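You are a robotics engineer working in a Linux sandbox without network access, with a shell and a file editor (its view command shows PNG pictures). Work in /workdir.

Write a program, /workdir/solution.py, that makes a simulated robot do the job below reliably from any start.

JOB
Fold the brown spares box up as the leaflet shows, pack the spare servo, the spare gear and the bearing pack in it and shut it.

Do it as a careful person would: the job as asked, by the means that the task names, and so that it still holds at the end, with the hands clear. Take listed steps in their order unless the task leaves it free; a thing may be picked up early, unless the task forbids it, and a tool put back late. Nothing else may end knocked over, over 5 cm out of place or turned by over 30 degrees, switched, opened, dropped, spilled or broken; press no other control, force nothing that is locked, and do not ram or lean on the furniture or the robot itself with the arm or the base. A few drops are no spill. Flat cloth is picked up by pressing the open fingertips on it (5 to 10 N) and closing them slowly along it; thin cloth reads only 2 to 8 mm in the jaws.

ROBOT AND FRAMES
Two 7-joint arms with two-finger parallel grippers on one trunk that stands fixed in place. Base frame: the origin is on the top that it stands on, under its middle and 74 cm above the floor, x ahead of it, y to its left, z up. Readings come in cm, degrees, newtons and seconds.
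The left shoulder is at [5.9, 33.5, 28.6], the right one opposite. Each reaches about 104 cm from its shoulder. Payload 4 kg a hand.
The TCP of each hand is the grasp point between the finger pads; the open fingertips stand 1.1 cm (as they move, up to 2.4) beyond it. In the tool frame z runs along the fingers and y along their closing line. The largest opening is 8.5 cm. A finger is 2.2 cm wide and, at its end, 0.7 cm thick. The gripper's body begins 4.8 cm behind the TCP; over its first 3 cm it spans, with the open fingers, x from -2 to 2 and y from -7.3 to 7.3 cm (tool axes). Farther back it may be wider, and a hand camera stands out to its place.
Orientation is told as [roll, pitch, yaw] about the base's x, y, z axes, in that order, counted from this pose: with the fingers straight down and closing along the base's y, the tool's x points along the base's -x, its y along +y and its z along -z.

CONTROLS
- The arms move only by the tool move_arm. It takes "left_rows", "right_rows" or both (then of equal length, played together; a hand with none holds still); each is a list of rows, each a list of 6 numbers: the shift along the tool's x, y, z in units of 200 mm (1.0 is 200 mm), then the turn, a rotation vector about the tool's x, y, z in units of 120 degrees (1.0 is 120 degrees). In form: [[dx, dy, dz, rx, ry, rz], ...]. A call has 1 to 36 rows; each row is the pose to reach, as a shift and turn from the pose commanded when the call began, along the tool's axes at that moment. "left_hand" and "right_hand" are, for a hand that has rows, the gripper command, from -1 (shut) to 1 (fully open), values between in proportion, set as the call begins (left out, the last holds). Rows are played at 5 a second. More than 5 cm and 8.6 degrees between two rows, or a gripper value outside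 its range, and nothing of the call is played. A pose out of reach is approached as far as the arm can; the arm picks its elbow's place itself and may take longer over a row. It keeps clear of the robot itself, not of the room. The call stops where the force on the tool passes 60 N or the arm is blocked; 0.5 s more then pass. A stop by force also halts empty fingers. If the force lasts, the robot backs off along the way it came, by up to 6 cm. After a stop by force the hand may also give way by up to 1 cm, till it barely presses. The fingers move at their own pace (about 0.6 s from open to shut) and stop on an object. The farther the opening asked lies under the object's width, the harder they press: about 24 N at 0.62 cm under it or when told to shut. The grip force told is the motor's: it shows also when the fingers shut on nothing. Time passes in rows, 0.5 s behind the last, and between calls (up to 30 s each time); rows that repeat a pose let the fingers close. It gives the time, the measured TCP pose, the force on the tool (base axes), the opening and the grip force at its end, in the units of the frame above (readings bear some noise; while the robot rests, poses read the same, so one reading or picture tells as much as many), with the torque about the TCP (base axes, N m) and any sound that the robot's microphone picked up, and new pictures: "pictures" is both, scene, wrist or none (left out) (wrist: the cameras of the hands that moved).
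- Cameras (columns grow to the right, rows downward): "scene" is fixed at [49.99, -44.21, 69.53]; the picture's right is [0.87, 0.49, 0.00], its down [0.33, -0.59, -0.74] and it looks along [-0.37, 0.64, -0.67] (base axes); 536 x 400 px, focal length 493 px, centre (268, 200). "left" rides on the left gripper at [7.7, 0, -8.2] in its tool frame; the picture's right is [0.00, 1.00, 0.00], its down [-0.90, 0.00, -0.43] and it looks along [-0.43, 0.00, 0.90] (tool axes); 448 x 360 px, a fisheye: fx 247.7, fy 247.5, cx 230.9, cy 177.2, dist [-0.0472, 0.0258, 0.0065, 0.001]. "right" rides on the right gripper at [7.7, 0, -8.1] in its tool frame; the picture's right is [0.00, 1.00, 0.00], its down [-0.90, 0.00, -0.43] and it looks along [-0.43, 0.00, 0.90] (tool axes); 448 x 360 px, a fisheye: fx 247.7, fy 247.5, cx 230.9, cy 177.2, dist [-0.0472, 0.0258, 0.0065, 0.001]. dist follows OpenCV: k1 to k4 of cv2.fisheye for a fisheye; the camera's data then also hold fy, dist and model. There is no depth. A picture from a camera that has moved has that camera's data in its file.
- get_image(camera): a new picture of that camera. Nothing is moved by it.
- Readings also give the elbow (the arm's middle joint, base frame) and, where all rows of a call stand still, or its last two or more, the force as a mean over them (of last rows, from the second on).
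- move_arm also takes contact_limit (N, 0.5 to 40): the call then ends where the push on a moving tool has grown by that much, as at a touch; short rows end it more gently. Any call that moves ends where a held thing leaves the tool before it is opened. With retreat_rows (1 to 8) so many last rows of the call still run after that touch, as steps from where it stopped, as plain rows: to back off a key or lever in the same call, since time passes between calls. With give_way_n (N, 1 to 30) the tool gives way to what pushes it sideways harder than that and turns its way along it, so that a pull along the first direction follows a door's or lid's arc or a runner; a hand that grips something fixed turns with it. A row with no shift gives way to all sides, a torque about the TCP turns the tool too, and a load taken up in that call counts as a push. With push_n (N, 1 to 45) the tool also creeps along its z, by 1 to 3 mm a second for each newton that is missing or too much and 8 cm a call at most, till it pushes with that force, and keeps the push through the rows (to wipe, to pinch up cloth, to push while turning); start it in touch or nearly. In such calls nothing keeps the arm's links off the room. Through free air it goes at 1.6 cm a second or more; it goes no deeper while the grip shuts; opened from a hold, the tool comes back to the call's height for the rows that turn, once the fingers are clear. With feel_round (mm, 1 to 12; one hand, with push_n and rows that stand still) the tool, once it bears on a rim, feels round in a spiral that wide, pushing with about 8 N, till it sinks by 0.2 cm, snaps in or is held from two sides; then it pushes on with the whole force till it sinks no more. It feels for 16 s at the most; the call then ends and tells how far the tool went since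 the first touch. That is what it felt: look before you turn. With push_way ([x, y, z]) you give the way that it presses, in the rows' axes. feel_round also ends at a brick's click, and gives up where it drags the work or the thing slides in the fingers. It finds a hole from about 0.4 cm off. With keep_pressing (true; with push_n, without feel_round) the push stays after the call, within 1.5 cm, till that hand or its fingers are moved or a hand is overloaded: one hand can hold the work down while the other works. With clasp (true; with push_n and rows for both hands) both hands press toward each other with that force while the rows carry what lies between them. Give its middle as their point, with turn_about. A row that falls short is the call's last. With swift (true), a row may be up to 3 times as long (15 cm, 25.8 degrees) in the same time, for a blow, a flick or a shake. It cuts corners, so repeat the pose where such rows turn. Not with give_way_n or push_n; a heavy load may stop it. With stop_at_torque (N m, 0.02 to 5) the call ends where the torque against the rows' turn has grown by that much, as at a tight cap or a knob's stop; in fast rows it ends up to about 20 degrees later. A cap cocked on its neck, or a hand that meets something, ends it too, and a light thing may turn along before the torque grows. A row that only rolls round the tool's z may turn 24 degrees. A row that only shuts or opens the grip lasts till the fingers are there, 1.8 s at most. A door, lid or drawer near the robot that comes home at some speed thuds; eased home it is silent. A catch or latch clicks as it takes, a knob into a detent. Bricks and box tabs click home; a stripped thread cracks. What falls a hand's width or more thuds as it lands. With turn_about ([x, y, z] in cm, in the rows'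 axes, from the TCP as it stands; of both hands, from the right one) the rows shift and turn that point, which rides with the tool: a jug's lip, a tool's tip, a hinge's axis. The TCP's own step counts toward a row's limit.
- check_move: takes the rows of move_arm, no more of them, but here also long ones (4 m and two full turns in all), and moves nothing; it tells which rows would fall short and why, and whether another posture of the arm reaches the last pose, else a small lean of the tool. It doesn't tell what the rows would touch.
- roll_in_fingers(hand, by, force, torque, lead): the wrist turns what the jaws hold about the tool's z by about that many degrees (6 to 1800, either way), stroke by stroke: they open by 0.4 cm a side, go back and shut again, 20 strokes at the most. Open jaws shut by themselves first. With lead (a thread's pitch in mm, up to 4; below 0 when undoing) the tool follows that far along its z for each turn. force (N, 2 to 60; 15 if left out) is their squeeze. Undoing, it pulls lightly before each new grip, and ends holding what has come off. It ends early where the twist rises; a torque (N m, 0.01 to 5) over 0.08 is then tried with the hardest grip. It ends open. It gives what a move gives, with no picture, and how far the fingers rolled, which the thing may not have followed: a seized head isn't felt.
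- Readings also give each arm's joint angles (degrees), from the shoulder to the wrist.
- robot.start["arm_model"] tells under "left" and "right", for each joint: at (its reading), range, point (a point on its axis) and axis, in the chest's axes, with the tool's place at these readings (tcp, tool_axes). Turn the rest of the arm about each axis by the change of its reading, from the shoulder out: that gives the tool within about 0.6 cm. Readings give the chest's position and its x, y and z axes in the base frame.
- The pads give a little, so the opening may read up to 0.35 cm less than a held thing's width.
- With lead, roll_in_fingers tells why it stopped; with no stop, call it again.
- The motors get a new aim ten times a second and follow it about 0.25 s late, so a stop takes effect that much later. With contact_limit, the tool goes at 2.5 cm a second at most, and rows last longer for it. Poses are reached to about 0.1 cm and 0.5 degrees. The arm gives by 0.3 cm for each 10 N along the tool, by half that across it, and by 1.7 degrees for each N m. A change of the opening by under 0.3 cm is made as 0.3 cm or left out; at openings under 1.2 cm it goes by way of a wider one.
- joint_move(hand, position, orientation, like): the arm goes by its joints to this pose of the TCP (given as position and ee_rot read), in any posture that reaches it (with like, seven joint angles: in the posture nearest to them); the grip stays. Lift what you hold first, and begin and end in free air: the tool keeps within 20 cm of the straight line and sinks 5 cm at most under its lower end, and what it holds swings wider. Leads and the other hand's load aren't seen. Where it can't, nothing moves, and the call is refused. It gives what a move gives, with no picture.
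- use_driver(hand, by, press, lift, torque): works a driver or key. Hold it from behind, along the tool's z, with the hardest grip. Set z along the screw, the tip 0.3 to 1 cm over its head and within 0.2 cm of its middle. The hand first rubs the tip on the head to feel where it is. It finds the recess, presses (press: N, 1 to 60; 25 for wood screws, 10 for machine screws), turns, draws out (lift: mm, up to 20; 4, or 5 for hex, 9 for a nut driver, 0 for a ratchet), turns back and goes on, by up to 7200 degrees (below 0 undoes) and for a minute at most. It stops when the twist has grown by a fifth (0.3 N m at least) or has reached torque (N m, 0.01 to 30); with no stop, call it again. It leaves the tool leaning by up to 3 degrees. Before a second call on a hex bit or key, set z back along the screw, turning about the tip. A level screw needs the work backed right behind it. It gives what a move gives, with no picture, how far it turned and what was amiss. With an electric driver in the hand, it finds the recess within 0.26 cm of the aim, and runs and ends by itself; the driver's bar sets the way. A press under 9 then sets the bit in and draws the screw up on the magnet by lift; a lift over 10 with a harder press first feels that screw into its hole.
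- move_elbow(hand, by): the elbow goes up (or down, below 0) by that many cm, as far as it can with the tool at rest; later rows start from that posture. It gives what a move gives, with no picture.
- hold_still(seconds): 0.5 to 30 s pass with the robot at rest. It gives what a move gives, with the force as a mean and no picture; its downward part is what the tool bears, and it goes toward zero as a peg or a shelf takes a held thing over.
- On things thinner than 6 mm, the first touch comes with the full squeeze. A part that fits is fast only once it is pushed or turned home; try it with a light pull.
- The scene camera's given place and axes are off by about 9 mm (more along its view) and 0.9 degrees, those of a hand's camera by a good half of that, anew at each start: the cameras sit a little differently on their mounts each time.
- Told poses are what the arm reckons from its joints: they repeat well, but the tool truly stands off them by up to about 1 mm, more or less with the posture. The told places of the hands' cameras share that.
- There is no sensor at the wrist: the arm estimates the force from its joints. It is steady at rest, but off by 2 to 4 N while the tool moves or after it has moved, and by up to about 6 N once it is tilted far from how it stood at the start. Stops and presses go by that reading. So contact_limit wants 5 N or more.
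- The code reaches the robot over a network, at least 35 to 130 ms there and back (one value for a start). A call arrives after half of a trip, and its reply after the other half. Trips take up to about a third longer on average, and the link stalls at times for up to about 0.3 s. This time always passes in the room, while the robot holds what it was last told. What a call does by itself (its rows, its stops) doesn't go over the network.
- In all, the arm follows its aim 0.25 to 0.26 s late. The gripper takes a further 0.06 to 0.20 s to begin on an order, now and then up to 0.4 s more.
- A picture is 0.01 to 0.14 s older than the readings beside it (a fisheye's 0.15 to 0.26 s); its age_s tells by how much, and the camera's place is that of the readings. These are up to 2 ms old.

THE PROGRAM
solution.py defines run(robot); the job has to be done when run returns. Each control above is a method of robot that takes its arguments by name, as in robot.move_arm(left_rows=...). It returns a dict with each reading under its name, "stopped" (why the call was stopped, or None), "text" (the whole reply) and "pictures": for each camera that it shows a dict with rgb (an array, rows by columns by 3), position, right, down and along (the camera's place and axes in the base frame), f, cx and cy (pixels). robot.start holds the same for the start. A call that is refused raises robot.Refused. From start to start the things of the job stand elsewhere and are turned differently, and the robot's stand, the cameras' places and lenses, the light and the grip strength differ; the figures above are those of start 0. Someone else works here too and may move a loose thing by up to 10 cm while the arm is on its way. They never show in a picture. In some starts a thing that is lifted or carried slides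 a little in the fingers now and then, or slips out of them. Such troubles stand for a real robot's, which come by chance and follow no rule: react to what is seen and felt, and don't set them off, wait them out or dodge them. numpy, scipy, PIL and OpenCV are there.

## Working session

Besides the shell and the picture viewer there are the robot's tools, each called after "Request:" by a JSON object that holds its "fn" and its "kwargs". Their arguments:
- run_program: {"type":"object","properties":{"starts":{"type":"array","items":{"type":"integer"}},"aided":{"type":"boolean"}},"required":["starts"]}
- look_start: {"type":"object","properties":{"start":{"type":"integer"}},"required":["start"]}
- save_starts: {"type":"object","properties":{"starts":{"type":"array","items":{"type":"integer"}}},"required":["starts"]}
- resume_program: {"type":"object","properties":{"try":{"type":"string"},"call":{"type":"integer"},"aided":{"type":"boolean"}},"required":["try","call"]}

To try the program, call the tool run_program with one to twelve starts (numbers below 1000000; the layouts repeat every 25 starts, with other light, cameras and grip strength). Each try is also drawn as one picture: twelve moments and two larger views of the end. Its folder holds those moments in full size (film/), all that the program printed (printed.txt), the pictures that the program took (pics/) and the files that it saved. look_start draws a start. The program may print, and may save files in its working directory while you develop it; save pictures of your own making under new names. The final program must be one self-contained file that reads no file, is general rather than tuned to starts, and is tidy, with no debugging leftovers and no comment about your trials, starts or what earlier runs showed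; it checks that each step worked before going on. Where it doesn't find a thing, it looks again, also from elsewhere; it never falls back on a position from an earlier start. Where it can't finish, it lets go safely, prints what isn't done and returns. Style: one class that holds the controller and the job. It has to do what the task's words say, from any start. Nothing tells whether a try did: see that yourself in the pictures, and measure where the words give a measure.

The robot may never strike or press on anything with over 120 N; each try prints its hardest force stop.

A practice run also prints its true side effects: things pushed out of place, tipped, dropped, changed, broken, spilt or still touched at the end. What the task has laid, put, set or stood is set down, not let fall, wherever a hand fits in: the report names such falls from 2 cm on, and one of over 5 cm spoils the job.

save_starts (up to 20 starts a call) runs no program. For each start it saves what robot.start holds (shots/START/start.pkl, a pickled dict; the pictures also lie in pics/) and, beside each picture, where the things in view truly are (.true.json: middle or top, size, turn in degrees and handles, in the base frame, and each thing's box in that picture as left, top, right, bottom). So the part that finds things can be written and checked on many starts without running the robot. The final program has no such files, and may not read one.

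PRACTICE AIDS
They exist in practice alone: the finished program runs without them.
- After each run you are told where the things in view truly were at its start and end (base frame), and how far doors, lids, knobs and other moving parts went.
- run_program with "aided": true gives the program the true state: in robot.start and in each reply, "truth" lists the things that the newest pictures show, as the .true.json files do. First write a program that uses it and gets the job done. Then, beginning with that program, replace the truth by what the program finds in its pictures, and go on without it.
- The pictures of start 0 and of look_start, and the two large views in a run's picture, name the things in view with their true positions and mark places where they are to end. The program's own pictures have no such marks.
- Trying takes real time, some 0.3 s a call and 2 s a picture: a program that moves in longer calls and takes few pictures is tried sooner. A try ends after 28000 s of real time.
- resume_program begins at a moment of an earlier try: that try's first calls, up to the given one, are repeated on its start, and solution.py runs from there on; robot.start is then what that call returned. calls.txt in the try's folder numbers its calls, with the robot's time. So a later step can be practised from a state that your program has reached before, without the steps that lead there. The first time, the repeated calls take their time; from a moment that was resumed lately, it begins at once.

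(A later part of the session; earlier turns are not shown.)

Request:
{"fn": "run_program", "kwargs": {"starts": [10020,10002,10005,10006,10010,10023,10018,10016,10024,10004], "aided": true}}

```text
start 10020: the program ran to its end; ended at 1732 s after 979 calls; force stops 1, the hardest at 62 N; side effects: none; picture: runs/141_start10020/film.png
truly, at the start (base frame, cm): brown spares box middle [12.4, -14.9, 0.2], turned 177.0 degrees; spare servo middle [15.3, 21.7, 1.0], turned 127.0 degrees; brown spares box inside top [12.4, -15.1, 0.3], turned 177.0 degrees; spare gear middle [1.0, 9.4, 1.0], turned 35.0 degrees; bearing pack middle [16.9, -56.8, 1.1], turned 1.0 degrees; box leaflet middle [41.6, -22.0, 13.3], turned -103.0 degrees; brown spares box left front ear middle [25.1, -5.4, 0.2], turned to -0.0 degrees (shut 90.0, open 0.0); brown spares box left side middle [24.5, -15.6, 0.2], turned to 0.0 degrees (shut 90.0, open 0.0); brown spares box left lid wing middle [22.3, -35.5, 0.2], turned to 0.0 degrees (shut 90.0, open 0.0); brown spares box left back ear middle [23.9, -25.6, 0.2], turned to 0.0 degrees (shut 90.0, open 0.0); brown spares box front wall middle [13.0, -4.9, 0.2], turned to -0.0 degrees (shut 90.0, open 0.0); brown spares box wall top middle [13.2, -2.2, 0.2], turned to -0.0 degrees (shut 90.0, open 0.0); brown spares box inner wall middle [13.3, 0.5, 0.2], turned to 0.0 degrees (shut 90.0, open 0.0)
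truly, at the end (base frame, cm): brown spares box inside top [33.2, 33.2, 0.3], turned 176.0 degrees; box leaflet middle [41.6, -22.0, 13.3], turned -103.0 degrees
truly, parts that move: brown spares box left front ear turns from 90 (shut) to 0 (open) degrees: -0 at the start, -9.4 to 157.3 on the way, 89.6 at the end; brown spares box left side turns from 90 (shut) to 0 (open) degrees: 0 at the start, 0 to 139 on the way, 89.7 at the end; brown spares box left lid wing turns from 90 (shut) to 0 (open) degrees: 0 at the start, 0 to 159.5 on the way, 94.5 at the end; brown spares box left back ear turns from 90 (shut) to 0 (open) degrees: 0 at the start, -9.4 to 151.7 on the way, 89.3 at the end; brown spares box front wall turns from 90 (shut) to 0 (open) degrees: -0 at the start, -0.9 to 92.4 on the way, 89.4 at the end; brown spares box wall top turns from 90 (shut) to 0 (open) degrees: -0 at the start, -0 to 93.3 on the way, 91.2 at the end; brown spares box inner wall turns from 90 (shut) to 0 (open) degrees: 0 at the start, -1.4 to 125.6 on the way, 88 at the end; brown spares box right front ear turns from 90 (shut) to 0 (open) degrees: -0 at the start, -3.3 to 160.1 on the way, 89.6 at the end
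FINISHED

start 10002: the program ran to its end; ended at 1529 s after 890 calls; force stops 0; side effects: none; picture: runs/141_start10002/film.png
truly, at the start (base frame, cm): brown spares box middle [16.3, 16.0, 0.2], turned 176.0 degrees; spare servo middle [15.5, 42.8, 1.0], turned -163.0 degrees; brown spares box inside top [16.2, 15.9, 0.3], turned 176.0 degrees; spare gear middle [7.9, 56.5, 1.0], turned -140.0 degrees; bearing pack middle [16.5, -24.0, 1.1], turned -45.0 degrees; box leaflet middle [43.7, 15.2, 13.3], turned -103.0 degrees; brown spares box left back ear middle [27.6, 5.3, 0.2], turned to 0.0 degrees (shut 90.0, open 0.0); brown spares box left lid wing middle [26.0, -4.6, 0.2], turned to 0.0 degrees (shut 90.0, open 0.0); brown spares box left side middle [28.3, 15.3, 0.2], turned to 0.0 degrees (shut 90.0, open 0.0); brown spares box back wall middle [15.6, 6.0, 0.2], turned to -0.0 degrees (shut 90.0, open 0.0); brown spares box lid middle [15.0, -3.5, 0.2], turned to 0.0 degrees (shut 90.0, open 0.0); brown spares box left front ear middle [28.9, 25.5, 0.2], turned to -0.0 degrees (shut 90.0, open 0.0); brown spares box lid flap middle [14.4, -12.6, 0.2], turned to 0.0 degrees (shut 90.0, open 0.0)
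truly, at the end (base frame, cm): box leaflet middle [43.7, 15.2, 13.3], turned -103.0 degrees
truly, parts that move: brown spares box left back ear turns from 90 (shut) to 0 (open) degrees: 0 at the start, -14 to 151.4 on the way, 89.4 at the end; brown spares box left lid wing turns from 90 (shut) to 0 (open) degrees: 0 at the start, 0 to 157.2 on the way, 93.3 at the end; brown spares box left side turns from 90 (shut) to 0 (open) degrees: 0 at the start, 0 to 141.2 on the way, 89.7 at the end; brown spares box back wall turns from 90 (shut) to 0 (open) degrees: -0 at the start, -0.2 to 90.5 on the way, 87.5 at the end; brown spares box lid turns from 90 (shut) to 0 (open) degrees: 0 at the start, -0.2 to 94.6 on the way, 94.6 at the end; brown spares box left front ear turns from 90 (shut) to 0 (open) degrees: -0 at the start, -14 to 158.9 on the way, 89.6 at the end; brown spares box lid flap turns from 90 (shut) to 0 (open) degrees: 0 at the start, 0 to 99.8 on the way, 84.6 at the end; brown spares box right lid wing turns from 90 (shut) to 0 (open) degrees: 0 at the start, 0 to 157 on the way, 93.1 at the end
FINISHED

start 10005: the program ran to its end; ended at 2104 s after 1177 calls; force stops 0; side effects: none; picture: runs/141_start10005/film.png
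truly, at the start (base frame, cm): brown spares box middle [20.2, -8.5, 0.2], turned 166.0 degrees; spare servo middle [33.0, 15.0, 1.0], turned -37.0 degrees; brown spares box inside top [20.1, -8.6, 0.3], turned 166.0 degrees; spare gear middle [11.2, 24.6, 1.0], turned 98.0 degrees; bearing pack middle [23.4, -55.9, 1.1], turned 122.0 degrees; brown spares box left front ear middle [34.3, -1.4, 0.2], turned to -0.0 degrees (shut 90.0, open 0.0); box leaflet middle [50.0, -18.7, 13.3], turned -93.0 degrees; brown spares box left side middle [31.9, -11.4, 0.2], turned to 0.0 degrees (shut 90.0, open 0.0); brown spares box inner wall middle [23.9, 6.6, 0.2], turned to 0.0 degrees (shut 90.0, open 0.0); brown spares box wall top middle [23.2, 4.0, 0.2], turned to -0.0 degrees (shut 90.0, open 0.0); brown spares box front wall middle [22.6, 1.3, 0.2], turned to -0.0 degrees (shut 90.0, open 0.0); brown spares box left lid wing middle [26.1, -30.5, 0.2], turned to 0.0 degrees (shut 90.0, open 0.0); brown spares box left back ear middle [29.4, -21.1, 0.2], turned to 0.0 degrees (shut 90.0, open 0.0); brown spares box right front ear middle [10.9, 4.4, 0.2], turned to -0.0 degrees (shut 90.0, open 0.0); brown spares box back wall middle [17.7, -18.3, 0.2], turned to -0.0 degrees (shut 90.0, open 0.0); brown spares box lid flap middle [13.2, -36.4, 0.2], turned to 0.0 degrees (shut 90.0, open 0.0)
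truly, at the end (base frame, cm): brown spares box inside top [35.3, 28.3, 0.3], turned -180.0 degrees; brown spares box back wall middle [35.3, 20.6, 2.6], turned to 87.0 degrees (shut 90.0, open 0.0); brown spares box lid middle [35.3, 27.7, 5.5], turned to 88.3 degrees (shut 90.0, open 0.0); brown spares box right lid wing middle [26.2, 28.0, 3.7], turned to 93.7 degrees (shut 90.0, open 0.0); brown spares box right side middle [25.6, 28.4, 2.6], turned to 90.0 degrees (shut 90.0, open 0.0); brown spares box left lid wing middle [44.4, 28.2, 3.7], turned to 92.4 degrees (shut 90.0, open 0.0); brown spares box left side middle [44.9, 28.5, 2.6], turned to 89.9 degrees (shut 90.0, open 0.0); brown spares box lid flap middle [35.2, 34.9, 4.2], turned to 90.1 degrees (shut 90.0, open 0.0); brown spares box wall top middle [35.2, 35.8, 5.0], turned to 87.7 degrees (shut 90.0, open 0.0); brown spares box front wall middle [35.2, 36.1, 2.6], turned to 89.4 degrees (shut 90.0, open 0.0); box leaflet middle [50.0, -18.7, 13.3], turned -93.0 degrees
truly, parts that move: brown spares box left front ear turns from 90 (shut) to 0 (open) degrees: -0 at the start, -12.8 to 157.9 on the way, 89.6 at the end; brown spares box left side turns from 90 (shut) to 0 (open) degrees: 0 at the start, 0 to 140.7 on the way, 89.9 at the end; brown spares box inner wall turns from 90 (shut) to 0 (open) degrees: 0 at the start, -1.2 to 125.6 on the way, 91.4 at the end; brown spares box wall top turns from 90 (shut) to 0 (open) degrees: -0 at the start, -0 to 90.7 on the way, 87.7 at the end; brown spares box front wall turns from 90 (shut) to 0 (open) degrees: -0 at the start, -0.7 to 91.5 on the way, 89.4 at the end; brown spares box left lid wing turns from 90 (shut) to 0 (open) degrees: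 0 at the start, 0 to 157.5 on the way, 92.4 at the end; brown spares box left back ear turns from 90 (shut) to 0 (open) degrees: 0 at the start, -12.8 to 159 on the way, 89.4 at the end; brown spares box right front ear turns from 90 (shut) to 0 (open) degrees: -0 at the start, -5.5 to 154.6 on the way, 89.6 at the end
UNFINISHED Unfinished('the lid did not stay folded') 1177 ['do_steps:2339']

start 10006: the program ran to its end; ended at 1723 s after 983 calls; force stops 0; side effects: none; picture: runs/141_start10006/film.png
truly, at the start (base frame, cm): brown spares box middle [8.8, -17.6, 0.2], turned 168.0 degrees; spare servo middle [24.5, 16.8, 1.0], turned 75.0 degrees; brown spares box inside top [8.8, -17.8, 0.3], turned 168.0 degrees; spare gear middle [7.3, 9.0, 1.0], turned -72.0 degrees; bearing pack middle [21.6, -44.3, 1.1], turned -123.0 degrees; box leaflet middle [43.7, -11.5, 13.3], turned -75.0 degrees; brown spares box left front ear middle [22.8, -10.2, 0.2], turned to -0.0 degrees (shut 90.0, open 0.0); brown spares box left lid wing middle [15.4, -39.5, 0.2], turned to 0.0 degrees (shut 90.0, open 0.0)
truly, at the end (base frame, cm): brown spares box inside top [24.1, 25.0, 0.3], turned -43.0 degrees; box leaflet middle [43.7, -11.5, 13.3], turned -75.0 degrees
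truly, parts that move: brown spares box left front ear turns from 90 (shut) to 0 (open) degrees: -0 at the start, -13.3 to 168.9 on the way, 89.6 at the end; brown spares box left lid wing turns from 90 (shut) to 0 (open) degrees: 0 at the start, 0 to 155.9 on the way, 92.5 at the end; brown spares box inner wall turns from 90 (shut) to 0 (open) degrees: 0 at the start, 0 to 125.9 on the way, 93.1 at the end; brown spares box wall top turns from 90 (shut) to 0 (open) degrees: -0 at the start, -1.2 to 90.1 on the way, 86.5 at the end; brown spares box front wall turns from 90 (shut) to 0 (open) degrees: -0 at the start, -0.1 to 91.7 on the way, 89.4 at the end; brown spares box right front ear turns from 90 (shut) to 0 (open) degrees: -0 at the start, -11.3 to 152.9 on the way, 89.6 at the end; brown spares box left side turns from 90 (shut) to 0 (open) degrees: 0 at the start, 0 to 140.9 on the way, 89.6 at the end; brown spares box right side turns from 90 (shut) to 0 (open) degrees: 0 at the start, 0 to 139.9 on the way, 89.8 at the end
FINISHED

start 10010: the program ran to its end; ended at 1842 s after 1020 calls; force stops 0; side effects: none; picture: runs/141_start10010/film.png
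truly, at the start (base frame, cm): brown spares box middle [5.9, -13.8, 0.2], turned -178.0 degrees; spare servo middle [0.0, 17.6, 1.0], turned 65.0 degrees; brown spares box inside top [5.9, -14.0, 0.3], turned -178.0 degrees; spare gear middle [9.7, 23.5, 1.0], turned 166.0 degrees; bearing pack middle [20.2, -61.3, 1.1], turned -19.0 degrees; box leaflet middle [39.0, -23.3, 13.3], turned -107.0 degrees; brown spares box left side middle [18.0, -13.5, 0.2], turned to 0.0 degrees (shut 90.0, open 0.0); brown spares box left front ear middle [17.6, -3.2, 0.2], turned to -0.0 degrees (shut 90.0, open 0.0); brown spares box left back ear middle [18.3, -23.5, 0.2], turned to 0.0 degrees (shut 90.0, open 0.0)
truly, at the end (base frame, cm): brown spares box inside top [28.4, 25.0, 0.3], turned -178.0 degrees; box leaflet middle [39.0, -23.3, 13.3], turned -107.0 degrees
truly, parts that move: brown spares box left side turns from 90 (shut) to 0 (open) degrees: 0 at the start, 0 to 138.7 on the way, 89.6 at the end; brown spares box left front ear turns from 90 (shut) to 0 (open) degrees: -0 at the start, -8.8 to 161.4 on the way, 89.6 at the end; brown spares box left back ear turns from 90 (shut) to 0 (open) degrees: 0 at the start, -8.8 to 157 on the way, 89.4 at the end; brown spares box inner wall turns from 90 (shut) to 0 (open) degrees: 0 at the start, -1.3 to 125.5 on the way, 94 at the end; brown spares box wall top turns from 90 (shut) to 0 (open) degrees: -0 at the start, -0 to 91.2 on the way, 86.5 at the end; brown spares box front wall turns from 90 (shut) to 0 (open) degrees: -0 at the start, -0 to 91.9 on the way, 89.5 at the end; brown spares box right front ear turns from 90 (shut) to 0 (open) degrees: -0 at the start, -5.2 to 153.2 on the way, 89.6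 at the end; brown spares box right side turns from 90 (shut) to 0 (open) degrees: 0 at the start, 0 to 137 on the way, 89.6 at the end
FINISHED

start 10023: the program ran to its end; ended at 1815 s after 1039 calls; force stops 0; side effects: none; picture: runs/141_start10023/film.png
truly, at the start (base frame, cm): brown spares box middle [10.7, 16.8, 0.2], turned -165.0 degrees; spare servo middle [17.4, 42.6, 1.0], turned 40.0 degrees; brown spares box inside top [10.8, 16.7, 0.3], turned -165.0 degrees; spare gear middle [15.3, 54.2, 1.0], turned 120.0 degrees; bearing pack middle [25.0, -17.1, 1.1], turned 173.0 degrees; box leaflet middle [41.9, 5.5, 13.3], turned -88.0 degrees; brown spares box left lid wing middle [26.7, 0.6, 0.2], turned to 0.0 degrees (shut 90.0, open 0.0); brown spares box left back ear middle [25.0, 10.4, 0.2], turned to 0.0 degrees (shut 90.0, open 0.0); brown spares box lid middle [15.9, -2.1, 0.2], turned to 0.0 degrees (shut 90.0, open 0.0); brown spares box lid flap middle [18.4, -10.9, 0.2], turned to 0.0 degrees (shut 90.0, open 0.0); brown spares box left side middle [22.4, 20.0, 0.2], turned to 0.0 degrees (shut 90.0, open 0.0); brown spares box back wall middle [13.4, 7.1, 0.2], turned to -0.0 degrees (shut 90.0, open 0.0); brown spares box right lid wing middle [5.4, -5.3, 0.2], turned to 0.0 degrees (shut 90.0, open 0.0); brown spares box left front ear middle [19.6, 29.9, 0.2], turned to -0.0 degrees (shut 90.0, open 0.0)
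truly, at the end (base frame, cm): brown spares box inside top [24.6, -25.6, 0.3], turned -135.0 degrees; box leaflet middle [41.9, 5.5, 13.3], turned -88.0 degrees
truly, parts that move: brown spares box left lid wing turns from 90 (shut) to 0 (open) degrees: 0 at the start, 0 to 157.3 on the way, 93.3 at the end; brown spares box left back ear turns from 90 (shut) to 0 (open) degrees: 0 at the start, -12.3 to 161 on the way, 89.4 at the end; brown spares box lid turns from 90 (shut) to 0 (open) degrees: 0 at the start, -0.3 to 94.7 on the way, 94.7 at the end; brown spares box lid flap turns from 90 (shut) to 0 (open) degrees: 0 at the start, 0 to 96.6 on the way, 83.5 at the end; brown spares box left side turns from 90 (shut) to 0 (open) degrees: 0 at the start, 0 to 140.4 on the way, 89.6 at the end; brown spares box back wall turns from 90 (shut) to 0 (open) degrees: -0 at the start, -0.2 to 90.5 on the way, 87.5 at the end; brown spares box right lid wing turns from 90 (shut) to 0 (open) degrees: 0 at the start, 0 to 155.6 on the way, 92.3 at the end; brown spares box left front ear turns from 90 (shut) to 0 (open) degrees: -0 at the start, -12.3 to 158.9 on the way, 89.6 at the end
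FINISHED

start 10018: the program ran to its end; ended at 1504 s after 859 calls; force stops 0; side effects: none; picture: runs/141_start10018/film.png
truly, at the start (base frame, cm): brown spares box middle [17.4, -12.8, 0.2], turned 167.0 degrees; spare servo middle [9.2, 10.8, 1.0], turned 89.0 degrees; brown spares box inside top [17.4, -12.9, 0.3], turned 167.0 degrees; spare gear middle [14.6, 21.1, 1.0], turned 44.0 degrees; bearing pack middle [18.1, -49.3, 1.1], turned -10.0 degrees; box leaflet middle [44.4, -25.4, 13.3], turned -98.0 degrees; brown spares box left front ear middle [31.5, -5.5, 0.2], turned to -0.0 degrees (shut 90.0, open 0.0); brown spares box left lid wing middle [23.7, -34.7, 0.2], turned to 0.0 degrees (shut 90.0, open 0.0); brown spares box left side middle [29.2, -15.5, 0.2], turned to 0.0 degrees (shut 90.0, open 0.0); brown spares box left back ear middle [26.9, -25.2, 0.2], turned to 0.0 degrees (shut 90.0, open 0.0); brown spares box front wall middle [19.7, -2.9, 0.2], turned to -0.0 degrees (shut 90.0, open 0.0); brown spares box wall top middle [20.3, -0.3, 0.2], turned to -0.0 degrees (shut 90.0, open 0.0); brown spares box inner wall middle [20.9, 2.3, 0.2], turned to 0.0 degrees (shut 90.0, open 0.0); brown spares box lid flap middle [10.9, -40.8, 0.2], turned to 0.0 degrees (shut 90.0, open 0.0); brown spares box lid middle [13.0, -31.9, 0.2], turned to 0.0 degrees (shut 90.0, open 0.0)
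truly, at the end (base frame, cm): brown spares box middle [35.6, 32.6, 0.2], turned -178.0 degrees; brown spares box inside top [35.6, 32.4, 0.3], turned -178.0 degrees; box leaflet middle [44.4, -25.4, 13.3], turned -98.0 degrees
truly, parts that move: brown spares box left front ear turns from 90 (shut) to 0 (open) degrees: -0 at the start, -13.1 to 157.6 on the way, 89.6 at the end; brown spares box left lid wing turns from 90 (shut) to 0 (open) degrees: 0 at the start, 0 to 157.9 on the way, 93.8 at the end; brown spares box left side turns from 90 (shut) to 0 (open) degrees: 0 at the start, 0 to 140.8 on the way, 89.7 at the end; brown spares box left back ear turns from 90 (shut) to 0 (open) degrees: 0 at the start, -13 to 161.8 on the way, 89.4 at the end; brown spares box front wall turns from 90 (shut) to 0 (open) degrees: -0 at the start, -0.1 to 91.1 on the way, 89.4 at the end; brown spares box wall top turns from 90 (shut) to 0 (open) degrees: -0 at the start, -0 to 90.9 on the way, 88.3 at the end; brown spares box inner wall turns from 90 (shut) to 0 (open) degrees: 0 at the start, 0 to 124.1 on the way, 91 at the end; brown spares box lid flap turns from 90 (shut) to 0 (open) degrees: 0 at the start, 0 to 101.6 on the way, 84.7 at the end
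FINISHED

start 10016: the program ran to its end; ended at 1507 s after 891 calls; force stops 0; side effects: none; picture: runs/141_start10016/film.png
truly, at the start (base frame, cm): brown spares box middle [27.2, 38.5, 0.2], turned 151.0 degrees; spare servo middle [31.5, 63.1, 1.0], turned 170.0 degrees; brown spares box inside top [27.1, 38.4, 0.3], turned 151.0 degrees; spare gear middle [46.9, 57.7, 1.0], turned -30.0 degrees; bearing pack middle [12.6, 7.8, 1.1], turned 143.0 degrees; box leaflet middle [31.6, -3.4, 13.3], turned -150.0 degrees; brown spares box inner wall middle [34.8, 52.0, 0.2], turned to 0.0 degrees (shut 90.0, open 0.0); brown spares box wall top middle [33.5, 49.7, 0.2], turned to -0.0 degrees (shut 90.0, open 0.0); brown spares box front wall middle [32.1, 47.3, 0.2], turned to -0.0 degrees (shut 90.0, open 0.0); brown spares box left front ear middle [42.7, 41.6, 0.2], turned to -0.0 degrees (shut 90.0, open 0.0); brown spares box left lid wing middle [27.1, 15.7, 0.2], turned to 0.0 degrees (shut 90.0, open 0.0); brown spares box left side middle [37.7, 32.6, 0.2], turned to 0.0 degrees (shut 90.0, open 0.0); brown spares box right front ear middle [21.7, 53.3, 0.2], turned to -0.0 degrees (shut 90.0, open 0.0); brown spares box left back ear middle [32.8, 23.9, 0.2], turned to 0.0 degrees (shut 90.0, open 0.0); brown spares box right side middle [16.7, 44.4, 0.2], turned to 0.0 degrees (shut 90.0, open 0.0); brown spares box lid flap middle [13.2, 13.4, 0.2], turned to 0.0 degrees (shut 90.0, open 0.0)
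truly, at the end (base frame, cm): brown spares box inside top [27.4, 24.5, 0.3], turned -30.0 degrees; box leaflet middle [31.6, -3.4, 13.3], turned -150.0 degrees; brown spares box wall top middle [23.7, 18.0, 5.0], turned to 85.9 degrees (shut 90.0, open 0.0); brown spares box front wall middle [23.5, 17.7, 2.6], turned to 89.4 degrees (shut 90.0, open 0.0); brown spares box inner wall middle [23.8, 18.3, 2.6], turned to 93.6 degrees (shut 90.0, open 0.0); brown spares box lid flap middle [24.1, 18.7, 2.4], turned to 84.5 degrees (shut 90.0, open 0.0); brown spares box right side middle [35.7, 19.6, 2.6], turned to 89.8 degrees (shut 90.0, open 0.0); brown spares box right lid wing middle [35.4, 20.3, 2.8], turned to 94.2 degrees (shut 90.0, open 0.0)
truly, parts that move: brown spares box inner wall turns from 90 (shut) to 0 (open) degrees: 0 at the start, 0 to 125.7 on the way, 93.6 at the end; brown spares box wall top turns from 90 (shut) to 0 (open) degrees: -0 at the start, -2 to 90 on the way, 85.9 at the end; brown spares box front wall turns from 90 (shut) to 0 (open) degrees: -0 at the start, -0 to 92.5 on the way, 89.4 at the end; brown spares box left front ear turns from 90 (shut) to 0 (open) degrees: -0 at the start, -7.2 to 156.4 on the way, 89.6 at the end; brown spares box left lid wing turns from 90 (shut) to 0 (open) degrees: 0 at the start, 0 to 156.3 on the way, 92.7 at the end; brown spares box left side turns from 90 (shut) to 0 (open) degrees: 0 at the start, 0 to 138.4 on the way, 89.6 at the end; brown spares box right front ear turns from 90 (shut) to 0 (open) degrees: -0 at the start, -9.6 to 159.7 on the way, 89.6 at the end; brown spares box left back ear turns from 90 (shut) to 0 (open) degrees: 0 at the start, -7.1 to 154.5 on the way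, 89.5 at the end
FINISHED

start 10024: the program ran to its end; ended at 1506 s after 862 calls; force stops 0; side effects: none; picture: runs/141_start10024/film.png
truly, at the start (base frame, cm): brown spares box middle [21.9, -30.2, 0.2], turned 3.0 degrees; spare servo middle [31.6, -60.2, 1.0], turned 152.0 degrees; brown spares box inside top [21.9, -30.0, 0.3], turned 3.0 degrees; spare gear middle [13.2, -70.6, 1.0], turned -74.0 degrees; bearing pack middle [6.4, 11.5, 1.1], turned 105.0 degrees; brown spares box right front ear middle [34.5, -39.9, 0.2], turned to -0.0 degrees (shut 90.0, open 0.0); brown spares box right lid wing middle [32.0, -9.8, 0.2], turned to 0.0 degrees (shut 90.0, open 0.0); brown spares box right back ear middle [33.5, -19.6, 0.2], turned to 0.0 degrees (shut 90.0, open 0.0); brown spares box right side middle [34.0, -29.6, 0.2], turned to 0.0 degrees (shut 90.0, open 0.0); brown spares box lid flap middle [20.6, -1.5, 0.2], turned to 0.0 degrees (shut 90.0, open 0.0); brown spares box inner wall middle [22.7, -45.7, 0.2], turned to 0.0 degrees (shut 90.0, open 0.0); brown spares box lid middle [21.0, -10.6, 0.2], turned to 0.0 degrees (shut 90.0, open 0.0); brown spares box wall top middle [22.5, -43.0, 0.2], turned to -0.0 degrees (shut 90.0, open 0.0); brown spares box front wall middle [22.4, -40.3, 0.2], turned to -0.0 degrees (shut 90.0, open 0.0); brown spares box back wall middle [21.5, -20.1, 0.2], turned to -0.0 degrees (shut 90.0, open 0.0); brown spares box left lid wing middle [10.0, -10.8, 0.2], turned to 0.0 degrees (shut 90.0, open 0.0)
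truly, at the end (base frame, cm): 
truly, parts that move: brown spares box right front ear turns from 90 (shut) to 0 (open) degrees: -0 at the start, -14.6 to 157 on the way, 89.6 at the end; brown spares box right lid wing turns from 90 (shut) to 0 (open) degrees: 0 at the start, 0 to 160.7 on the way, 95.4 at the end; brown spares box right back ear turns from 90 (shut) to 0 (open) degrees: 0 at the start, -14.5 to 156.7 on the way, 89.4 at the end; brown spares box right side turns from 90 (shut) to 0 (open) degrees: 0 at the start, 0 to 141.5 on the way, 90.1 at the end; brown spares box lid flap turns from 90 (shut) to 0 (open) degrees: 0 at the start, 0 to 97.3 on the way, 84.1 at the end; brown spares box inner wall turns from 90 (shut) to 0 (open) degrees: 0 at the start, 0 to 125.2 on the way, 93.8 at the end; brown spares box lid turns from 90 (shut) to 0 (open) degrees: 0 at the start, -0.5 to 94.7 on the way, 94.7 at the end; brown spares box wall top turns from 90 (shut) to 0 (open) degrees: -0 at the start, -2 to 90.4 on the way, 86 at the end
FINISHED

start 10004: the program ran to its end; ended at 1758 s after 969 calls; force stops 0; side effects: none; picture: runs/141_start10004/film.png
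truly, at the start (base frame, cm): brown spares box middle [24.6, -30.2, 0.2], turned -15.0 degrees; spare servo middle [23.5, -64.4, 1.0], turned 106.0 degrees; brown spares box inside top [24.6, -30.0, 0.3], turned -15.0 degrees; spare gear middle [-0.6, -61.9, 1.0], turned 177.0 degrees; bearing pack middle [29.8, 9.6, 1.1], turned -143.0 degrees; brown spares box right front ear middle [33.7, -43.1, 0.2], turned to -0.0 degrees (shut 90.0, open 0.0); brown spares box lid flap middle [31.9, -2.4, 0.2], turned to 0.0 degrees (shut 90.0, open 0.0); brown spares box right lid wing middle [40.3, -13.7, 0.2], turned to 0.0 degrees (shut 90.0, open 0.0); brown spares box lid middle [29.6, -11.2, 0.2], turned to -0.0 degrees (shut 90.0, open 0.0); brown spares box right side middle [36.3, -33.2, 0.2], turned to 0.0 degrees (shut 90.0, open 0.0); brown spares box right back ear middle [38.8, -23.5, 0.2], turned to 0.0 degrees (shut 90.0, open 0.0); brown spares box back wall middle [27.2, -20.4, 0.2], turned to -0.0 degrees (shut 90.0, open 0.0); brown spares box left lid wing middle [19.0, -8.1, 0.2], turned to 0.0 degrees (shut 90.0, open 0.0); brown spares box inner wall middle [20.7, -45.2, 0.2], turned to -0.0 degrees (shut 90.0, open 0.0); brown spares box wall top middle [21.4, -42.6, 0.2], turned to -0.0 degrees (shut 90.0, open 0.0); brown spares box front wall middle [22.1, -39.9, 0.2], turned to -0.0 degrees (shut 90.0, open 0.0)
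truly, at the end (base frame, cm): brown spares box inside top [26.3, -13.9, 0.3], turned -15.0 degrees
truly, parts that move: brown spares box right front ear turns from 90 (shut) to 0 (open) degrees: -0 at the start, -13.3 to 162.2 on the way, 89.6 at the end; brown spares box lid flap turns from 90 (shut) to 0 (open) degrees: 0 at the start, 0 to 96.3 on the way, 83.8 at the end; brown spares box right lid wing turns from 90 (shut) to 0 (open) degrees: 0 at the start, 0 to 160.2 on the way, 95 at the end; brown spares box lid turns from 90 (shut) to 0 (open) degrees: -0 at the start, -0.4 to 94.7 on the way, 94.7 at the end; brown spares box right side turns from 90 (shut) to 0 (open) degrees: 0 at the start, 0 to 140.9 on the way, 89.6 at the end; brown spares box right back ear turns from 90 (shut) to 0 (open) degrees: 0 at the start, -13.2 to 159.5 on the way, 89.4 at the end; brown spares box back wall turns from 90 (shut) to 0 (open) degrees: -0 at the start, -0.2 to 90.6 on the way, 87.5 at the end; brown spares box left lid wing turns from 90 (shut) to 0 (open) degrees: 0 at the start, 0 to 160.3 on the way, 93.1 at the end
FINISHED
```

```bash
cd /workdir && ls runs | tail -15 && grep -nE "NOTE|FAILED|STOP|UNFIN|==" runs/141_start10005/log.txt | head -80
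```

```text
139_start9019
139_start9020
139_start9022
139_start9023
140_start9020
141_start10002
141_start10004
141_start10005
141_start10006
141_start10010
141_start10016
141_start10018
141_start10020
141_start10023
141_start10024
1:  NOTE seek 11 spare gear
3:    30 STOP stopped in row 2 (left hand): the held thing left the tool; the commanded pose is now the measured one
6:  NOTE seek 67 spare gear
11:== 162 left side t=289
15:  NOTE close ['left', 'right', 'scene']
17:== 202 right side t=364
23:  NOTE close ['left', 'right', 'scene']
25:== 245 left front ear t=435
29:  NOTE close ['left', 'right', 'scene']
31:== 274 right back ear t=493
34:  NOTE close ['left', 'right', 'scene']
36:== 306 left back ear t=554
40:  NOTE close ['left', 'right', 'scene']
42:== 360 right front ear t=643
45:  NOTE close ['left', 'right', 'scene']
47:== 389 inner wall t=702
52:  NOTE close ['left', 'right', 'scene']
54:== 429 front wall t=763
57:  NOTE close ['left', 'right', 'scene']
59:== 462 wall top t=814
65:  NOTE close ['left', 'right', 'scene']
67:== 519 lid flap t=908
72:  NOTE close ['left', 'right', 'scene']
74:== 559 back wall t=973
77:  NOTE close ['left', 'right', 'scene']
79:  NOTE close ['left', 'right', 'left', 'left', 'scene']
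81:== 597 right lid wing t=1048
86:  NOTE close ['left', 'right', 'scene']
88:  NOTE close ['left', 'right', 'right', 'right', 'scene']
90:== 650 left lid wing t=1151
96:  NOTE close ['left', 'right', 'scene']
98:  NOTE close ['left', 'right', 'left', 'left', 'scene']
101:== 751 pack spare servo
104:== 776 pack spare gear
106:== 806 pack bearing pack
108:== 833 lid t=1459
112:  NOTE close ['left', 'right', 'scene']
113:  NOTE box moved 870 [ 38.5  27.5 120.5] [ 39.8  28.3 120.9]
115:  NOTE close ['left', 'right', 'left', 'right', 'scene']
117:  FAILED lid
121:== 919 lid t=1633
125:  NOTE close ['left', 'right', 'scene']
126:  NOTE unlikely
128:  NOTE close ['left', 'right', 'right', 'right', 'scene']
130:  FAILED lid
131:== 971 lid t=1722
134:  NOTE close ['left', 'right', 'scene']
135:  NOTE unlikely
137:  NOTE close ['left', 'right', 'right', 'right', 'scene']
139:  FAILED lid
140:== 1021 lid t=1816
144:  NOTE close ['left', 'right', 'scene']
145:  NOTE unlikely
147:  NOTE close ['left', 'right', 'right', 'right', 'scene']
149:  FAILED lid
150:== 1075 lid t=1910
154:  NOTE close ['left', 'right', 'scene']
155:  NOTE unlikely
157:  NOTE close ['left', 'right', 'right', 'right', 'scene']
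159:  FAILED lid
160:== 1128 lid t=2010
163:  NOTE close ['left', 'right', 'scene']
164:  NOTE unlikely
167:  NOTE close ['left', 'right', 'right', 'right', 'scene']
169:  FAILED lid
170:UNFINISHED Unfinished('the lid did not stay folded') 1177 ['do_steps:2339']
```

```bash
cd /workdir && grep -nE "NOTE|FAILED|STOP|UNFIN" runs/141_start*/log.txt | grep -v 10005 | cut -c1-220 | head -60; wc -l src/*.py
```

```text
runs/141_start10002/log.txt:3:  NOTE box moved 51 [ 12.8   3.5 176.5] [ 12.2   1.2 175.3]
runs/141_start10002/log.txt:5:  NOTE box moved 68 [  8.8 -11.4 175.2] [  8.2 -13.5 173.8]
runs/141_start10002/log.txt:8:  NOTE box moved 106 [ 19.6 -21.4 173.5] [ 21.5 -22.5 172.4]
runs/141_start10002/log.txt:10:  NOTE box moved 126 [ 31.3 -25.9 172.4] [ 32.5 -26.7 174.7]
runs/141_start10002/log.txt:18:  NOTE close ['left', 'right', 'scene']
runs/141_start10002/log.txt:24:  NOTE close ['left', 'right', 'scene']
runs/141_start10002/log.txt:29:  NOTE close ['left', 'right', 'scene']
runs/141_start10002/log.txt:34:  NOTE close ['left', 'right', 'scene']
runs/141_start10002/log.txt:40:  NOTE close ['left', 'right', 'scene']
runs/141_start10002/log.txt:46:  NOTE close ['left', 'right', 'scene']
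runs/141_start10002/log.txt:53:  NOTE close ['left', 'right', 'scene']
runs/141_start10002/log.txt:58:  NOTE close ['left', 'right', 'scene']
runs/141_start10002/log.txt:65:  NOTE close ['left', 'right', 'scene']
runs/141_start10002/log.txt:71:  NOTE close ['left', 'right', 'scene']
runs/141_start10002/log.txt:76:  NOTE close ['left', 'right', 'scene']
runs/141_start10002/log.txt:78:  NOTE close ['left', 'right', 'left', 'left', 'scene']
runs/141_start10002/log.txt:84:  NOTE close ['left', 'right', 'scene']
runs/141_start10002/log.txt:86:  NOTE close ['left', 'right', 'left', 'right', 'scene']
runs/141_start10002/log.txt:95:  NOTE close ['left', 'right', 'scene']
runs/141_start10002/log.txt:97:  NOTE close ['left', 'right', 'left', 'left', 'scene']
runs/141_start10002/log.txt:111:  NOTE close ['left', 'right', 'scene']
runs/141_start10004/log.txt:1:  NOTE seek 11 spare gear
runs/141_start10004/log.txt:5:  NOTE box moved 132 [ 25.1 -17.1 -15. ] [ 25.1 -15.4 -13.5]
runs/141_start10004/log.txt:14:  NOTE close ['left', 'right', 'scene']
runs/141_start10004/log.txt:22:  NOTE close ['left', 'right', 'scene']
runs/141_start10004/log.txt:27:  NOTE close ['left', 'right', 'scene']
runs/141_start10004/log.txt:33:  NOTE close ['left', 'right', 'scene']
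runs/141_start10004/log.txt:38:  NOTE close ['left', 'right', 'scene']
runs/141_start10004/log.txt:46:  NOTE close ['left', 'right', 'scene']
runs/141_start10004/log.txt:52:  NOTE close ['left', 'right', 'scene']
runs/141_start10004/log.txt:59:  NOTE close ['left', 'right', 'scene']
runs/141_start10004/log.txt:66:  NOTE close ['left', 'right', 'scene']
runs/141_start10004/log.txt:76:  NOTE close ['left', 'right', 'scene']
runs/141_start10004/log.txt:82:  NOTE close ['left', 'right', 'scene']
runs/141_start10004/log.txt:84:  NOTE close ['left', 'right', 'right', 'right', 'scene']
runs/141_start10004/log.txt:91:  NOTE close ['left', 'right', 'scene']
runs/141_start10004/log.txt:93:  NOTE close ['left', 'right', 'right', 'right', 'scene']
runs/141_start10004/log.txt:101:  NOTE close ['left', 'right', 'scene']
runs/141_start10004/log.txt:103:  NOTE close ['left', 'right', 'left', 'left', 'scene']
runs/141_start10004/log.txt:119:  NOTE close ['left', 'right', 'scene']
runs/141_start10006/log.txt:2:  NOTE seek 16 spare servo
runs/141_start10006/log.txt:13:  NOTE close ['left', 'right', 'scene']
runs/141_start10006/log.txt:25:  NOTE close ['left', 'right', 'scene']
runs/141_start10006/log.txt:32:  NOTE close ['left', 'right', 'scene']
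runs/141_start10006/log.txt:38:  NOTE close ['left', 'right', 'scene']
runs/141_start10006/log.txt:39:  NOTE look took 13 calls
runs/141_start10006/log.txt:42:  NOTE look took 9 calls
runs/141_start10006/log.txt:45:  NOTE close ['left', 'right', 'scene']
runs/141_start10006/log.txt:56:  NOTE close ['left', 'right', 'scene']
runs/141_start10006/log.txt:62:  NOTE close ['left', 'right', 'scene']
runs/141_start10006/log.txt:67:  NOTE close ['left', 'right', 'scene']
runs/141_start10006/log.txt:74:  NOTE close ['left', 'right', 'scene']
runs/141_start10006/log.txt:82:  NOTE close ['left', 'right', 'scene']
runs/141_start10006/log.txt:87:  NOTE close ['left', 'right', 'scene']
runs/141_start10006/log.txt:89:  NOTE close ['left', 'right', 'right', 'right', 'scene']
runs/141_start10006/log.txt:96:  NOTE close ['left', 'right', 'scene']
runs/141_start10006/log.txt:98:  NOTE close ['left', 'right', 'right', 'right', 'scene']
runs/141_start10006/log.txt:105:  NOTE close ['left', 'right', 'scene']
runs/141_start10006/log.txt:107:  NOTE close ['left', 'right', 'right', 'left', 'scene']
runs/141_start10006/log.txt:113:  NOTE look took 10 calls
   324 src/a_geom.py
   351 src/b_moves.py
   504 src/b_vision.py
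   324 src/c_ctrl.py
   188 src/d_plan.py
   166 src/e_see.py
   484 src/f_job.py
    26 src/g_end.py
  2367 total
```

```bash
cd /workdir && sed -n 98,170p runs/141_start10005/log.txt | cut -c1-260; ls runs/141_start10005 runs/141_start10005/pics | head -40
```

```text
  NOTE close ['left', 'right', 'left', 'left', 'scene']
  look 738 [ 36.9  26.6 121. ] err [1.43, 0.74, -0.47] 37 {'llw': (95, 94)}
  stand up 738 747 peak 3
== 751 pack spare servo
  posture 753 left 18 bend 37.8 True 1.6s 3
  carry 772 spare servo [ 54.  10. 300.] -> [ 41.9  24.  240.2] True ([42.2, 24.6, 2.8], 90)
== 776 pack spare gear
  carry 802 spare gear [ 26. -46.   0.] -> [35.8 25.3  0. ] True ([35.5, 25.5, 1.3], 0)
== 806 pack bearing pack
  carry 829 bearing pack [ 24. -56. -61.] -> [ 37.4  32.7 272. ] True ([37.4, 32.3, 1.4], 0)
== 833 lid t=1459
  look 847 [ 38.2  27.3 120. ] err [0.47, 0.24, 0.49]  {}
  by right x 0.0 1.0 -0.3 z -0.0 -0.3 -1.0 hold 1.1 -4.8 6.9 z -0.5 0.4 -0.8
  hold [-0.01, 0.14] [ 0.9 -4.  34.8] 
  NOTE close ['left', 'right', 'scene']
  NOTE box moved 870 [ 38.5  27.5 120.5] [ 39.8  28.3 120.9]
  look 870 [ 40.3  28.6 121. ] err [-0.46, -0.29, -0.1]  {'bw': (65, 51), 'lid': (26, 43)}
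  NOTE close ['left', 'right', 'left', 'right', 'scene']
  look 883 [ 40.3  28.6 121. ] err [0.1, 0.01, 0.34]  {'bw': (51, 51), 'lid': (43, 43)}
  FAILED lid
  tow 900 [ 40.  29. 121.] -> [ 38.3  27.6 120.9] goal [ 38.  27. 121.]
plan [ 38.  28. 121.] 6s  | [ 35.  28. 181.] lid:5
  tow 919 [ 38.  28. 121.] -> [  35.3   27.6 -179.1] goal [ 35.  28. 181.]
== 919 lid t=1633
  posture 925 right 26 bend 38.8 True 2.0s 0
  by right x 0.0 0.9 -0.5 z -0.0 -0.5 -0.9 hold -0.0 -4.8 7.2 z 0.0 0.5 -0.9
  hold [-0.02, 0.1] [ 4.7 -5.6 34.6] 
  NOTE close ['left', 'right', 'scene']
  NOTE unlikely
  look 953 [  35.3   27.9 -179. ] err [-0.01, -0.05, -0.17]  {'bw': (87, 87), 'lid': (89, 88)}
  NOTE close ['left', 'right', 'right', 'right', 'scene']
  look 971 [  35.3   27.9 -179. ] err [0.02, -0.07, -0.26]  {'bw': (87, 87), 'lid': (89, 88)}
  FAILED lid
== 971 lid t=1722
  by right x 0.0 0.9 -0.5 z -0.0 -0.5 -0.9 hold -0.0 -4.8 7.2 z 0.0 0.5 -0.9
  hold [-0.01, 0.11] [ 3.3 -3.2 38. ] 
  NOTE close ['left', 'right', 'scene']
  NOTE unlikely
  look 1003 [  35.2   28.1 -179. ] err [0.07, 0.04, -0.17]  {'bw': (87, 87), 'lid': (89, 88)}
  NOTE close ['left', 'right', 'right', 'right', 'scene']
  look 1021 [  35.2   28.1 -179. ] err [0.11, 0.02, -0.23]  {'bw': (86, 87), 'lid': (89, 88)}
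  FAILED lid
== 1021 lid t=1816
  posture 1029 right 55 bend 16.5 True 3.7s 0
  by right x -0.0 -0.9 0.5 z -0.0 -0.5 -0.9 hold -1.1 -4.8 6.9 z 0.5 0.4 -0.8
  hold [-0.02, 0.15] [ 2.4 -5.9 35.3] 
  NOTE close ['left', 'right', 'scene']
  NOTE unlikely
  look 1056 [  35.3   28.2 -179. ] err [0.09, 0.0, -0.22]  {'bw': (87, 87), 'lid': (87, 88)}
  NOTE close ['left', 'right', 'right', 'right', 'scene']
  look 1075 [  35.3   28.2 -179. ] err [0.1, -0.01, -0.37]  {'bw': (87, 87), 'lid': (87, 88)}
  FAILED lid
== 1075 lid t=1910
  posture 1083 right 42 bend 44.6 True 2.7s 0
  by right x 0.0 1.0 -0.3 z -0.0 -0.3 -1.0 hold -0.6 -4.8 7.1 z 0.3 0.5 -0.9
  hold [-0.02, 0.13] [ 3.4 -6.1 35.7] 
  NOTE close ['left', 'right', 'scene']
  NOTE unlikely
  look 1110 [  35.3   28.3 -180. ] err [0.03, 0.02, 0.41]  {'bw': (87, 87), 'lid': (89, 88)}
  NOTE close ['left', 'right', 'right', 'right', 'scene']
  look 1128 [  35.3   28.3 -180. ] err [0.06, -0.01, 0.27]  {'bw': (87, 87), 'lid': (89, 88)}
  FAILED lid
== 1128 lid t=2010
  by right x 0.0 0.9 -0.5 z -0.0 -0.5 -0.9 hold -0.0 -4.8 7.2 z 0.0 0.5 -0.9
  hold [0.01, 0.09] [ 3.  -4.  35.8] 
  NOTE close ['left', 'right', 'scene']
  NOTE unlikely
  look 1160 [  35.3   28.3 -180. ] err [0.03, 0.13, 0.5]  {'bw': (86, 87), 'lid': (89, 88)}
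  posture 1163 right 16 bend 36.3 True 1.5s 1
  NOTE close ['left', 'right', 'right', 'right', 'scene']
  look 1177 [  35.3   28.3 -180. ] err [0.06, 0.1, 0.37]  {'bw': (87, 87), 'lid': (89, 88)}
  FAILED lid
UNFINISHED Unfinished('the lid did not stay folded') 1177 ['do_steps:2339']
runs/141_start10005:
calls.txt
film
film.png
log.txt
pics
printed.txt
rec.pkl
solution.py
states.pkl

runs/141_start10005/pics:
000_left.json
000_left.png
000_right.json
000_right.png
000_scene.json
000_scene.png
005_left.json
005_left.png
006_right.json
006_right.png
012_left.json
012_left.png
013_right.json
013_right.png
014_scene.json
014_scene.png
020_left.json
020_left.png
026_left.json
026_left.png
032_left.json
032_left.png
043_left.json
043_left.png
044_right.json
044_right.png
045_scene.json
045_scene.png
```

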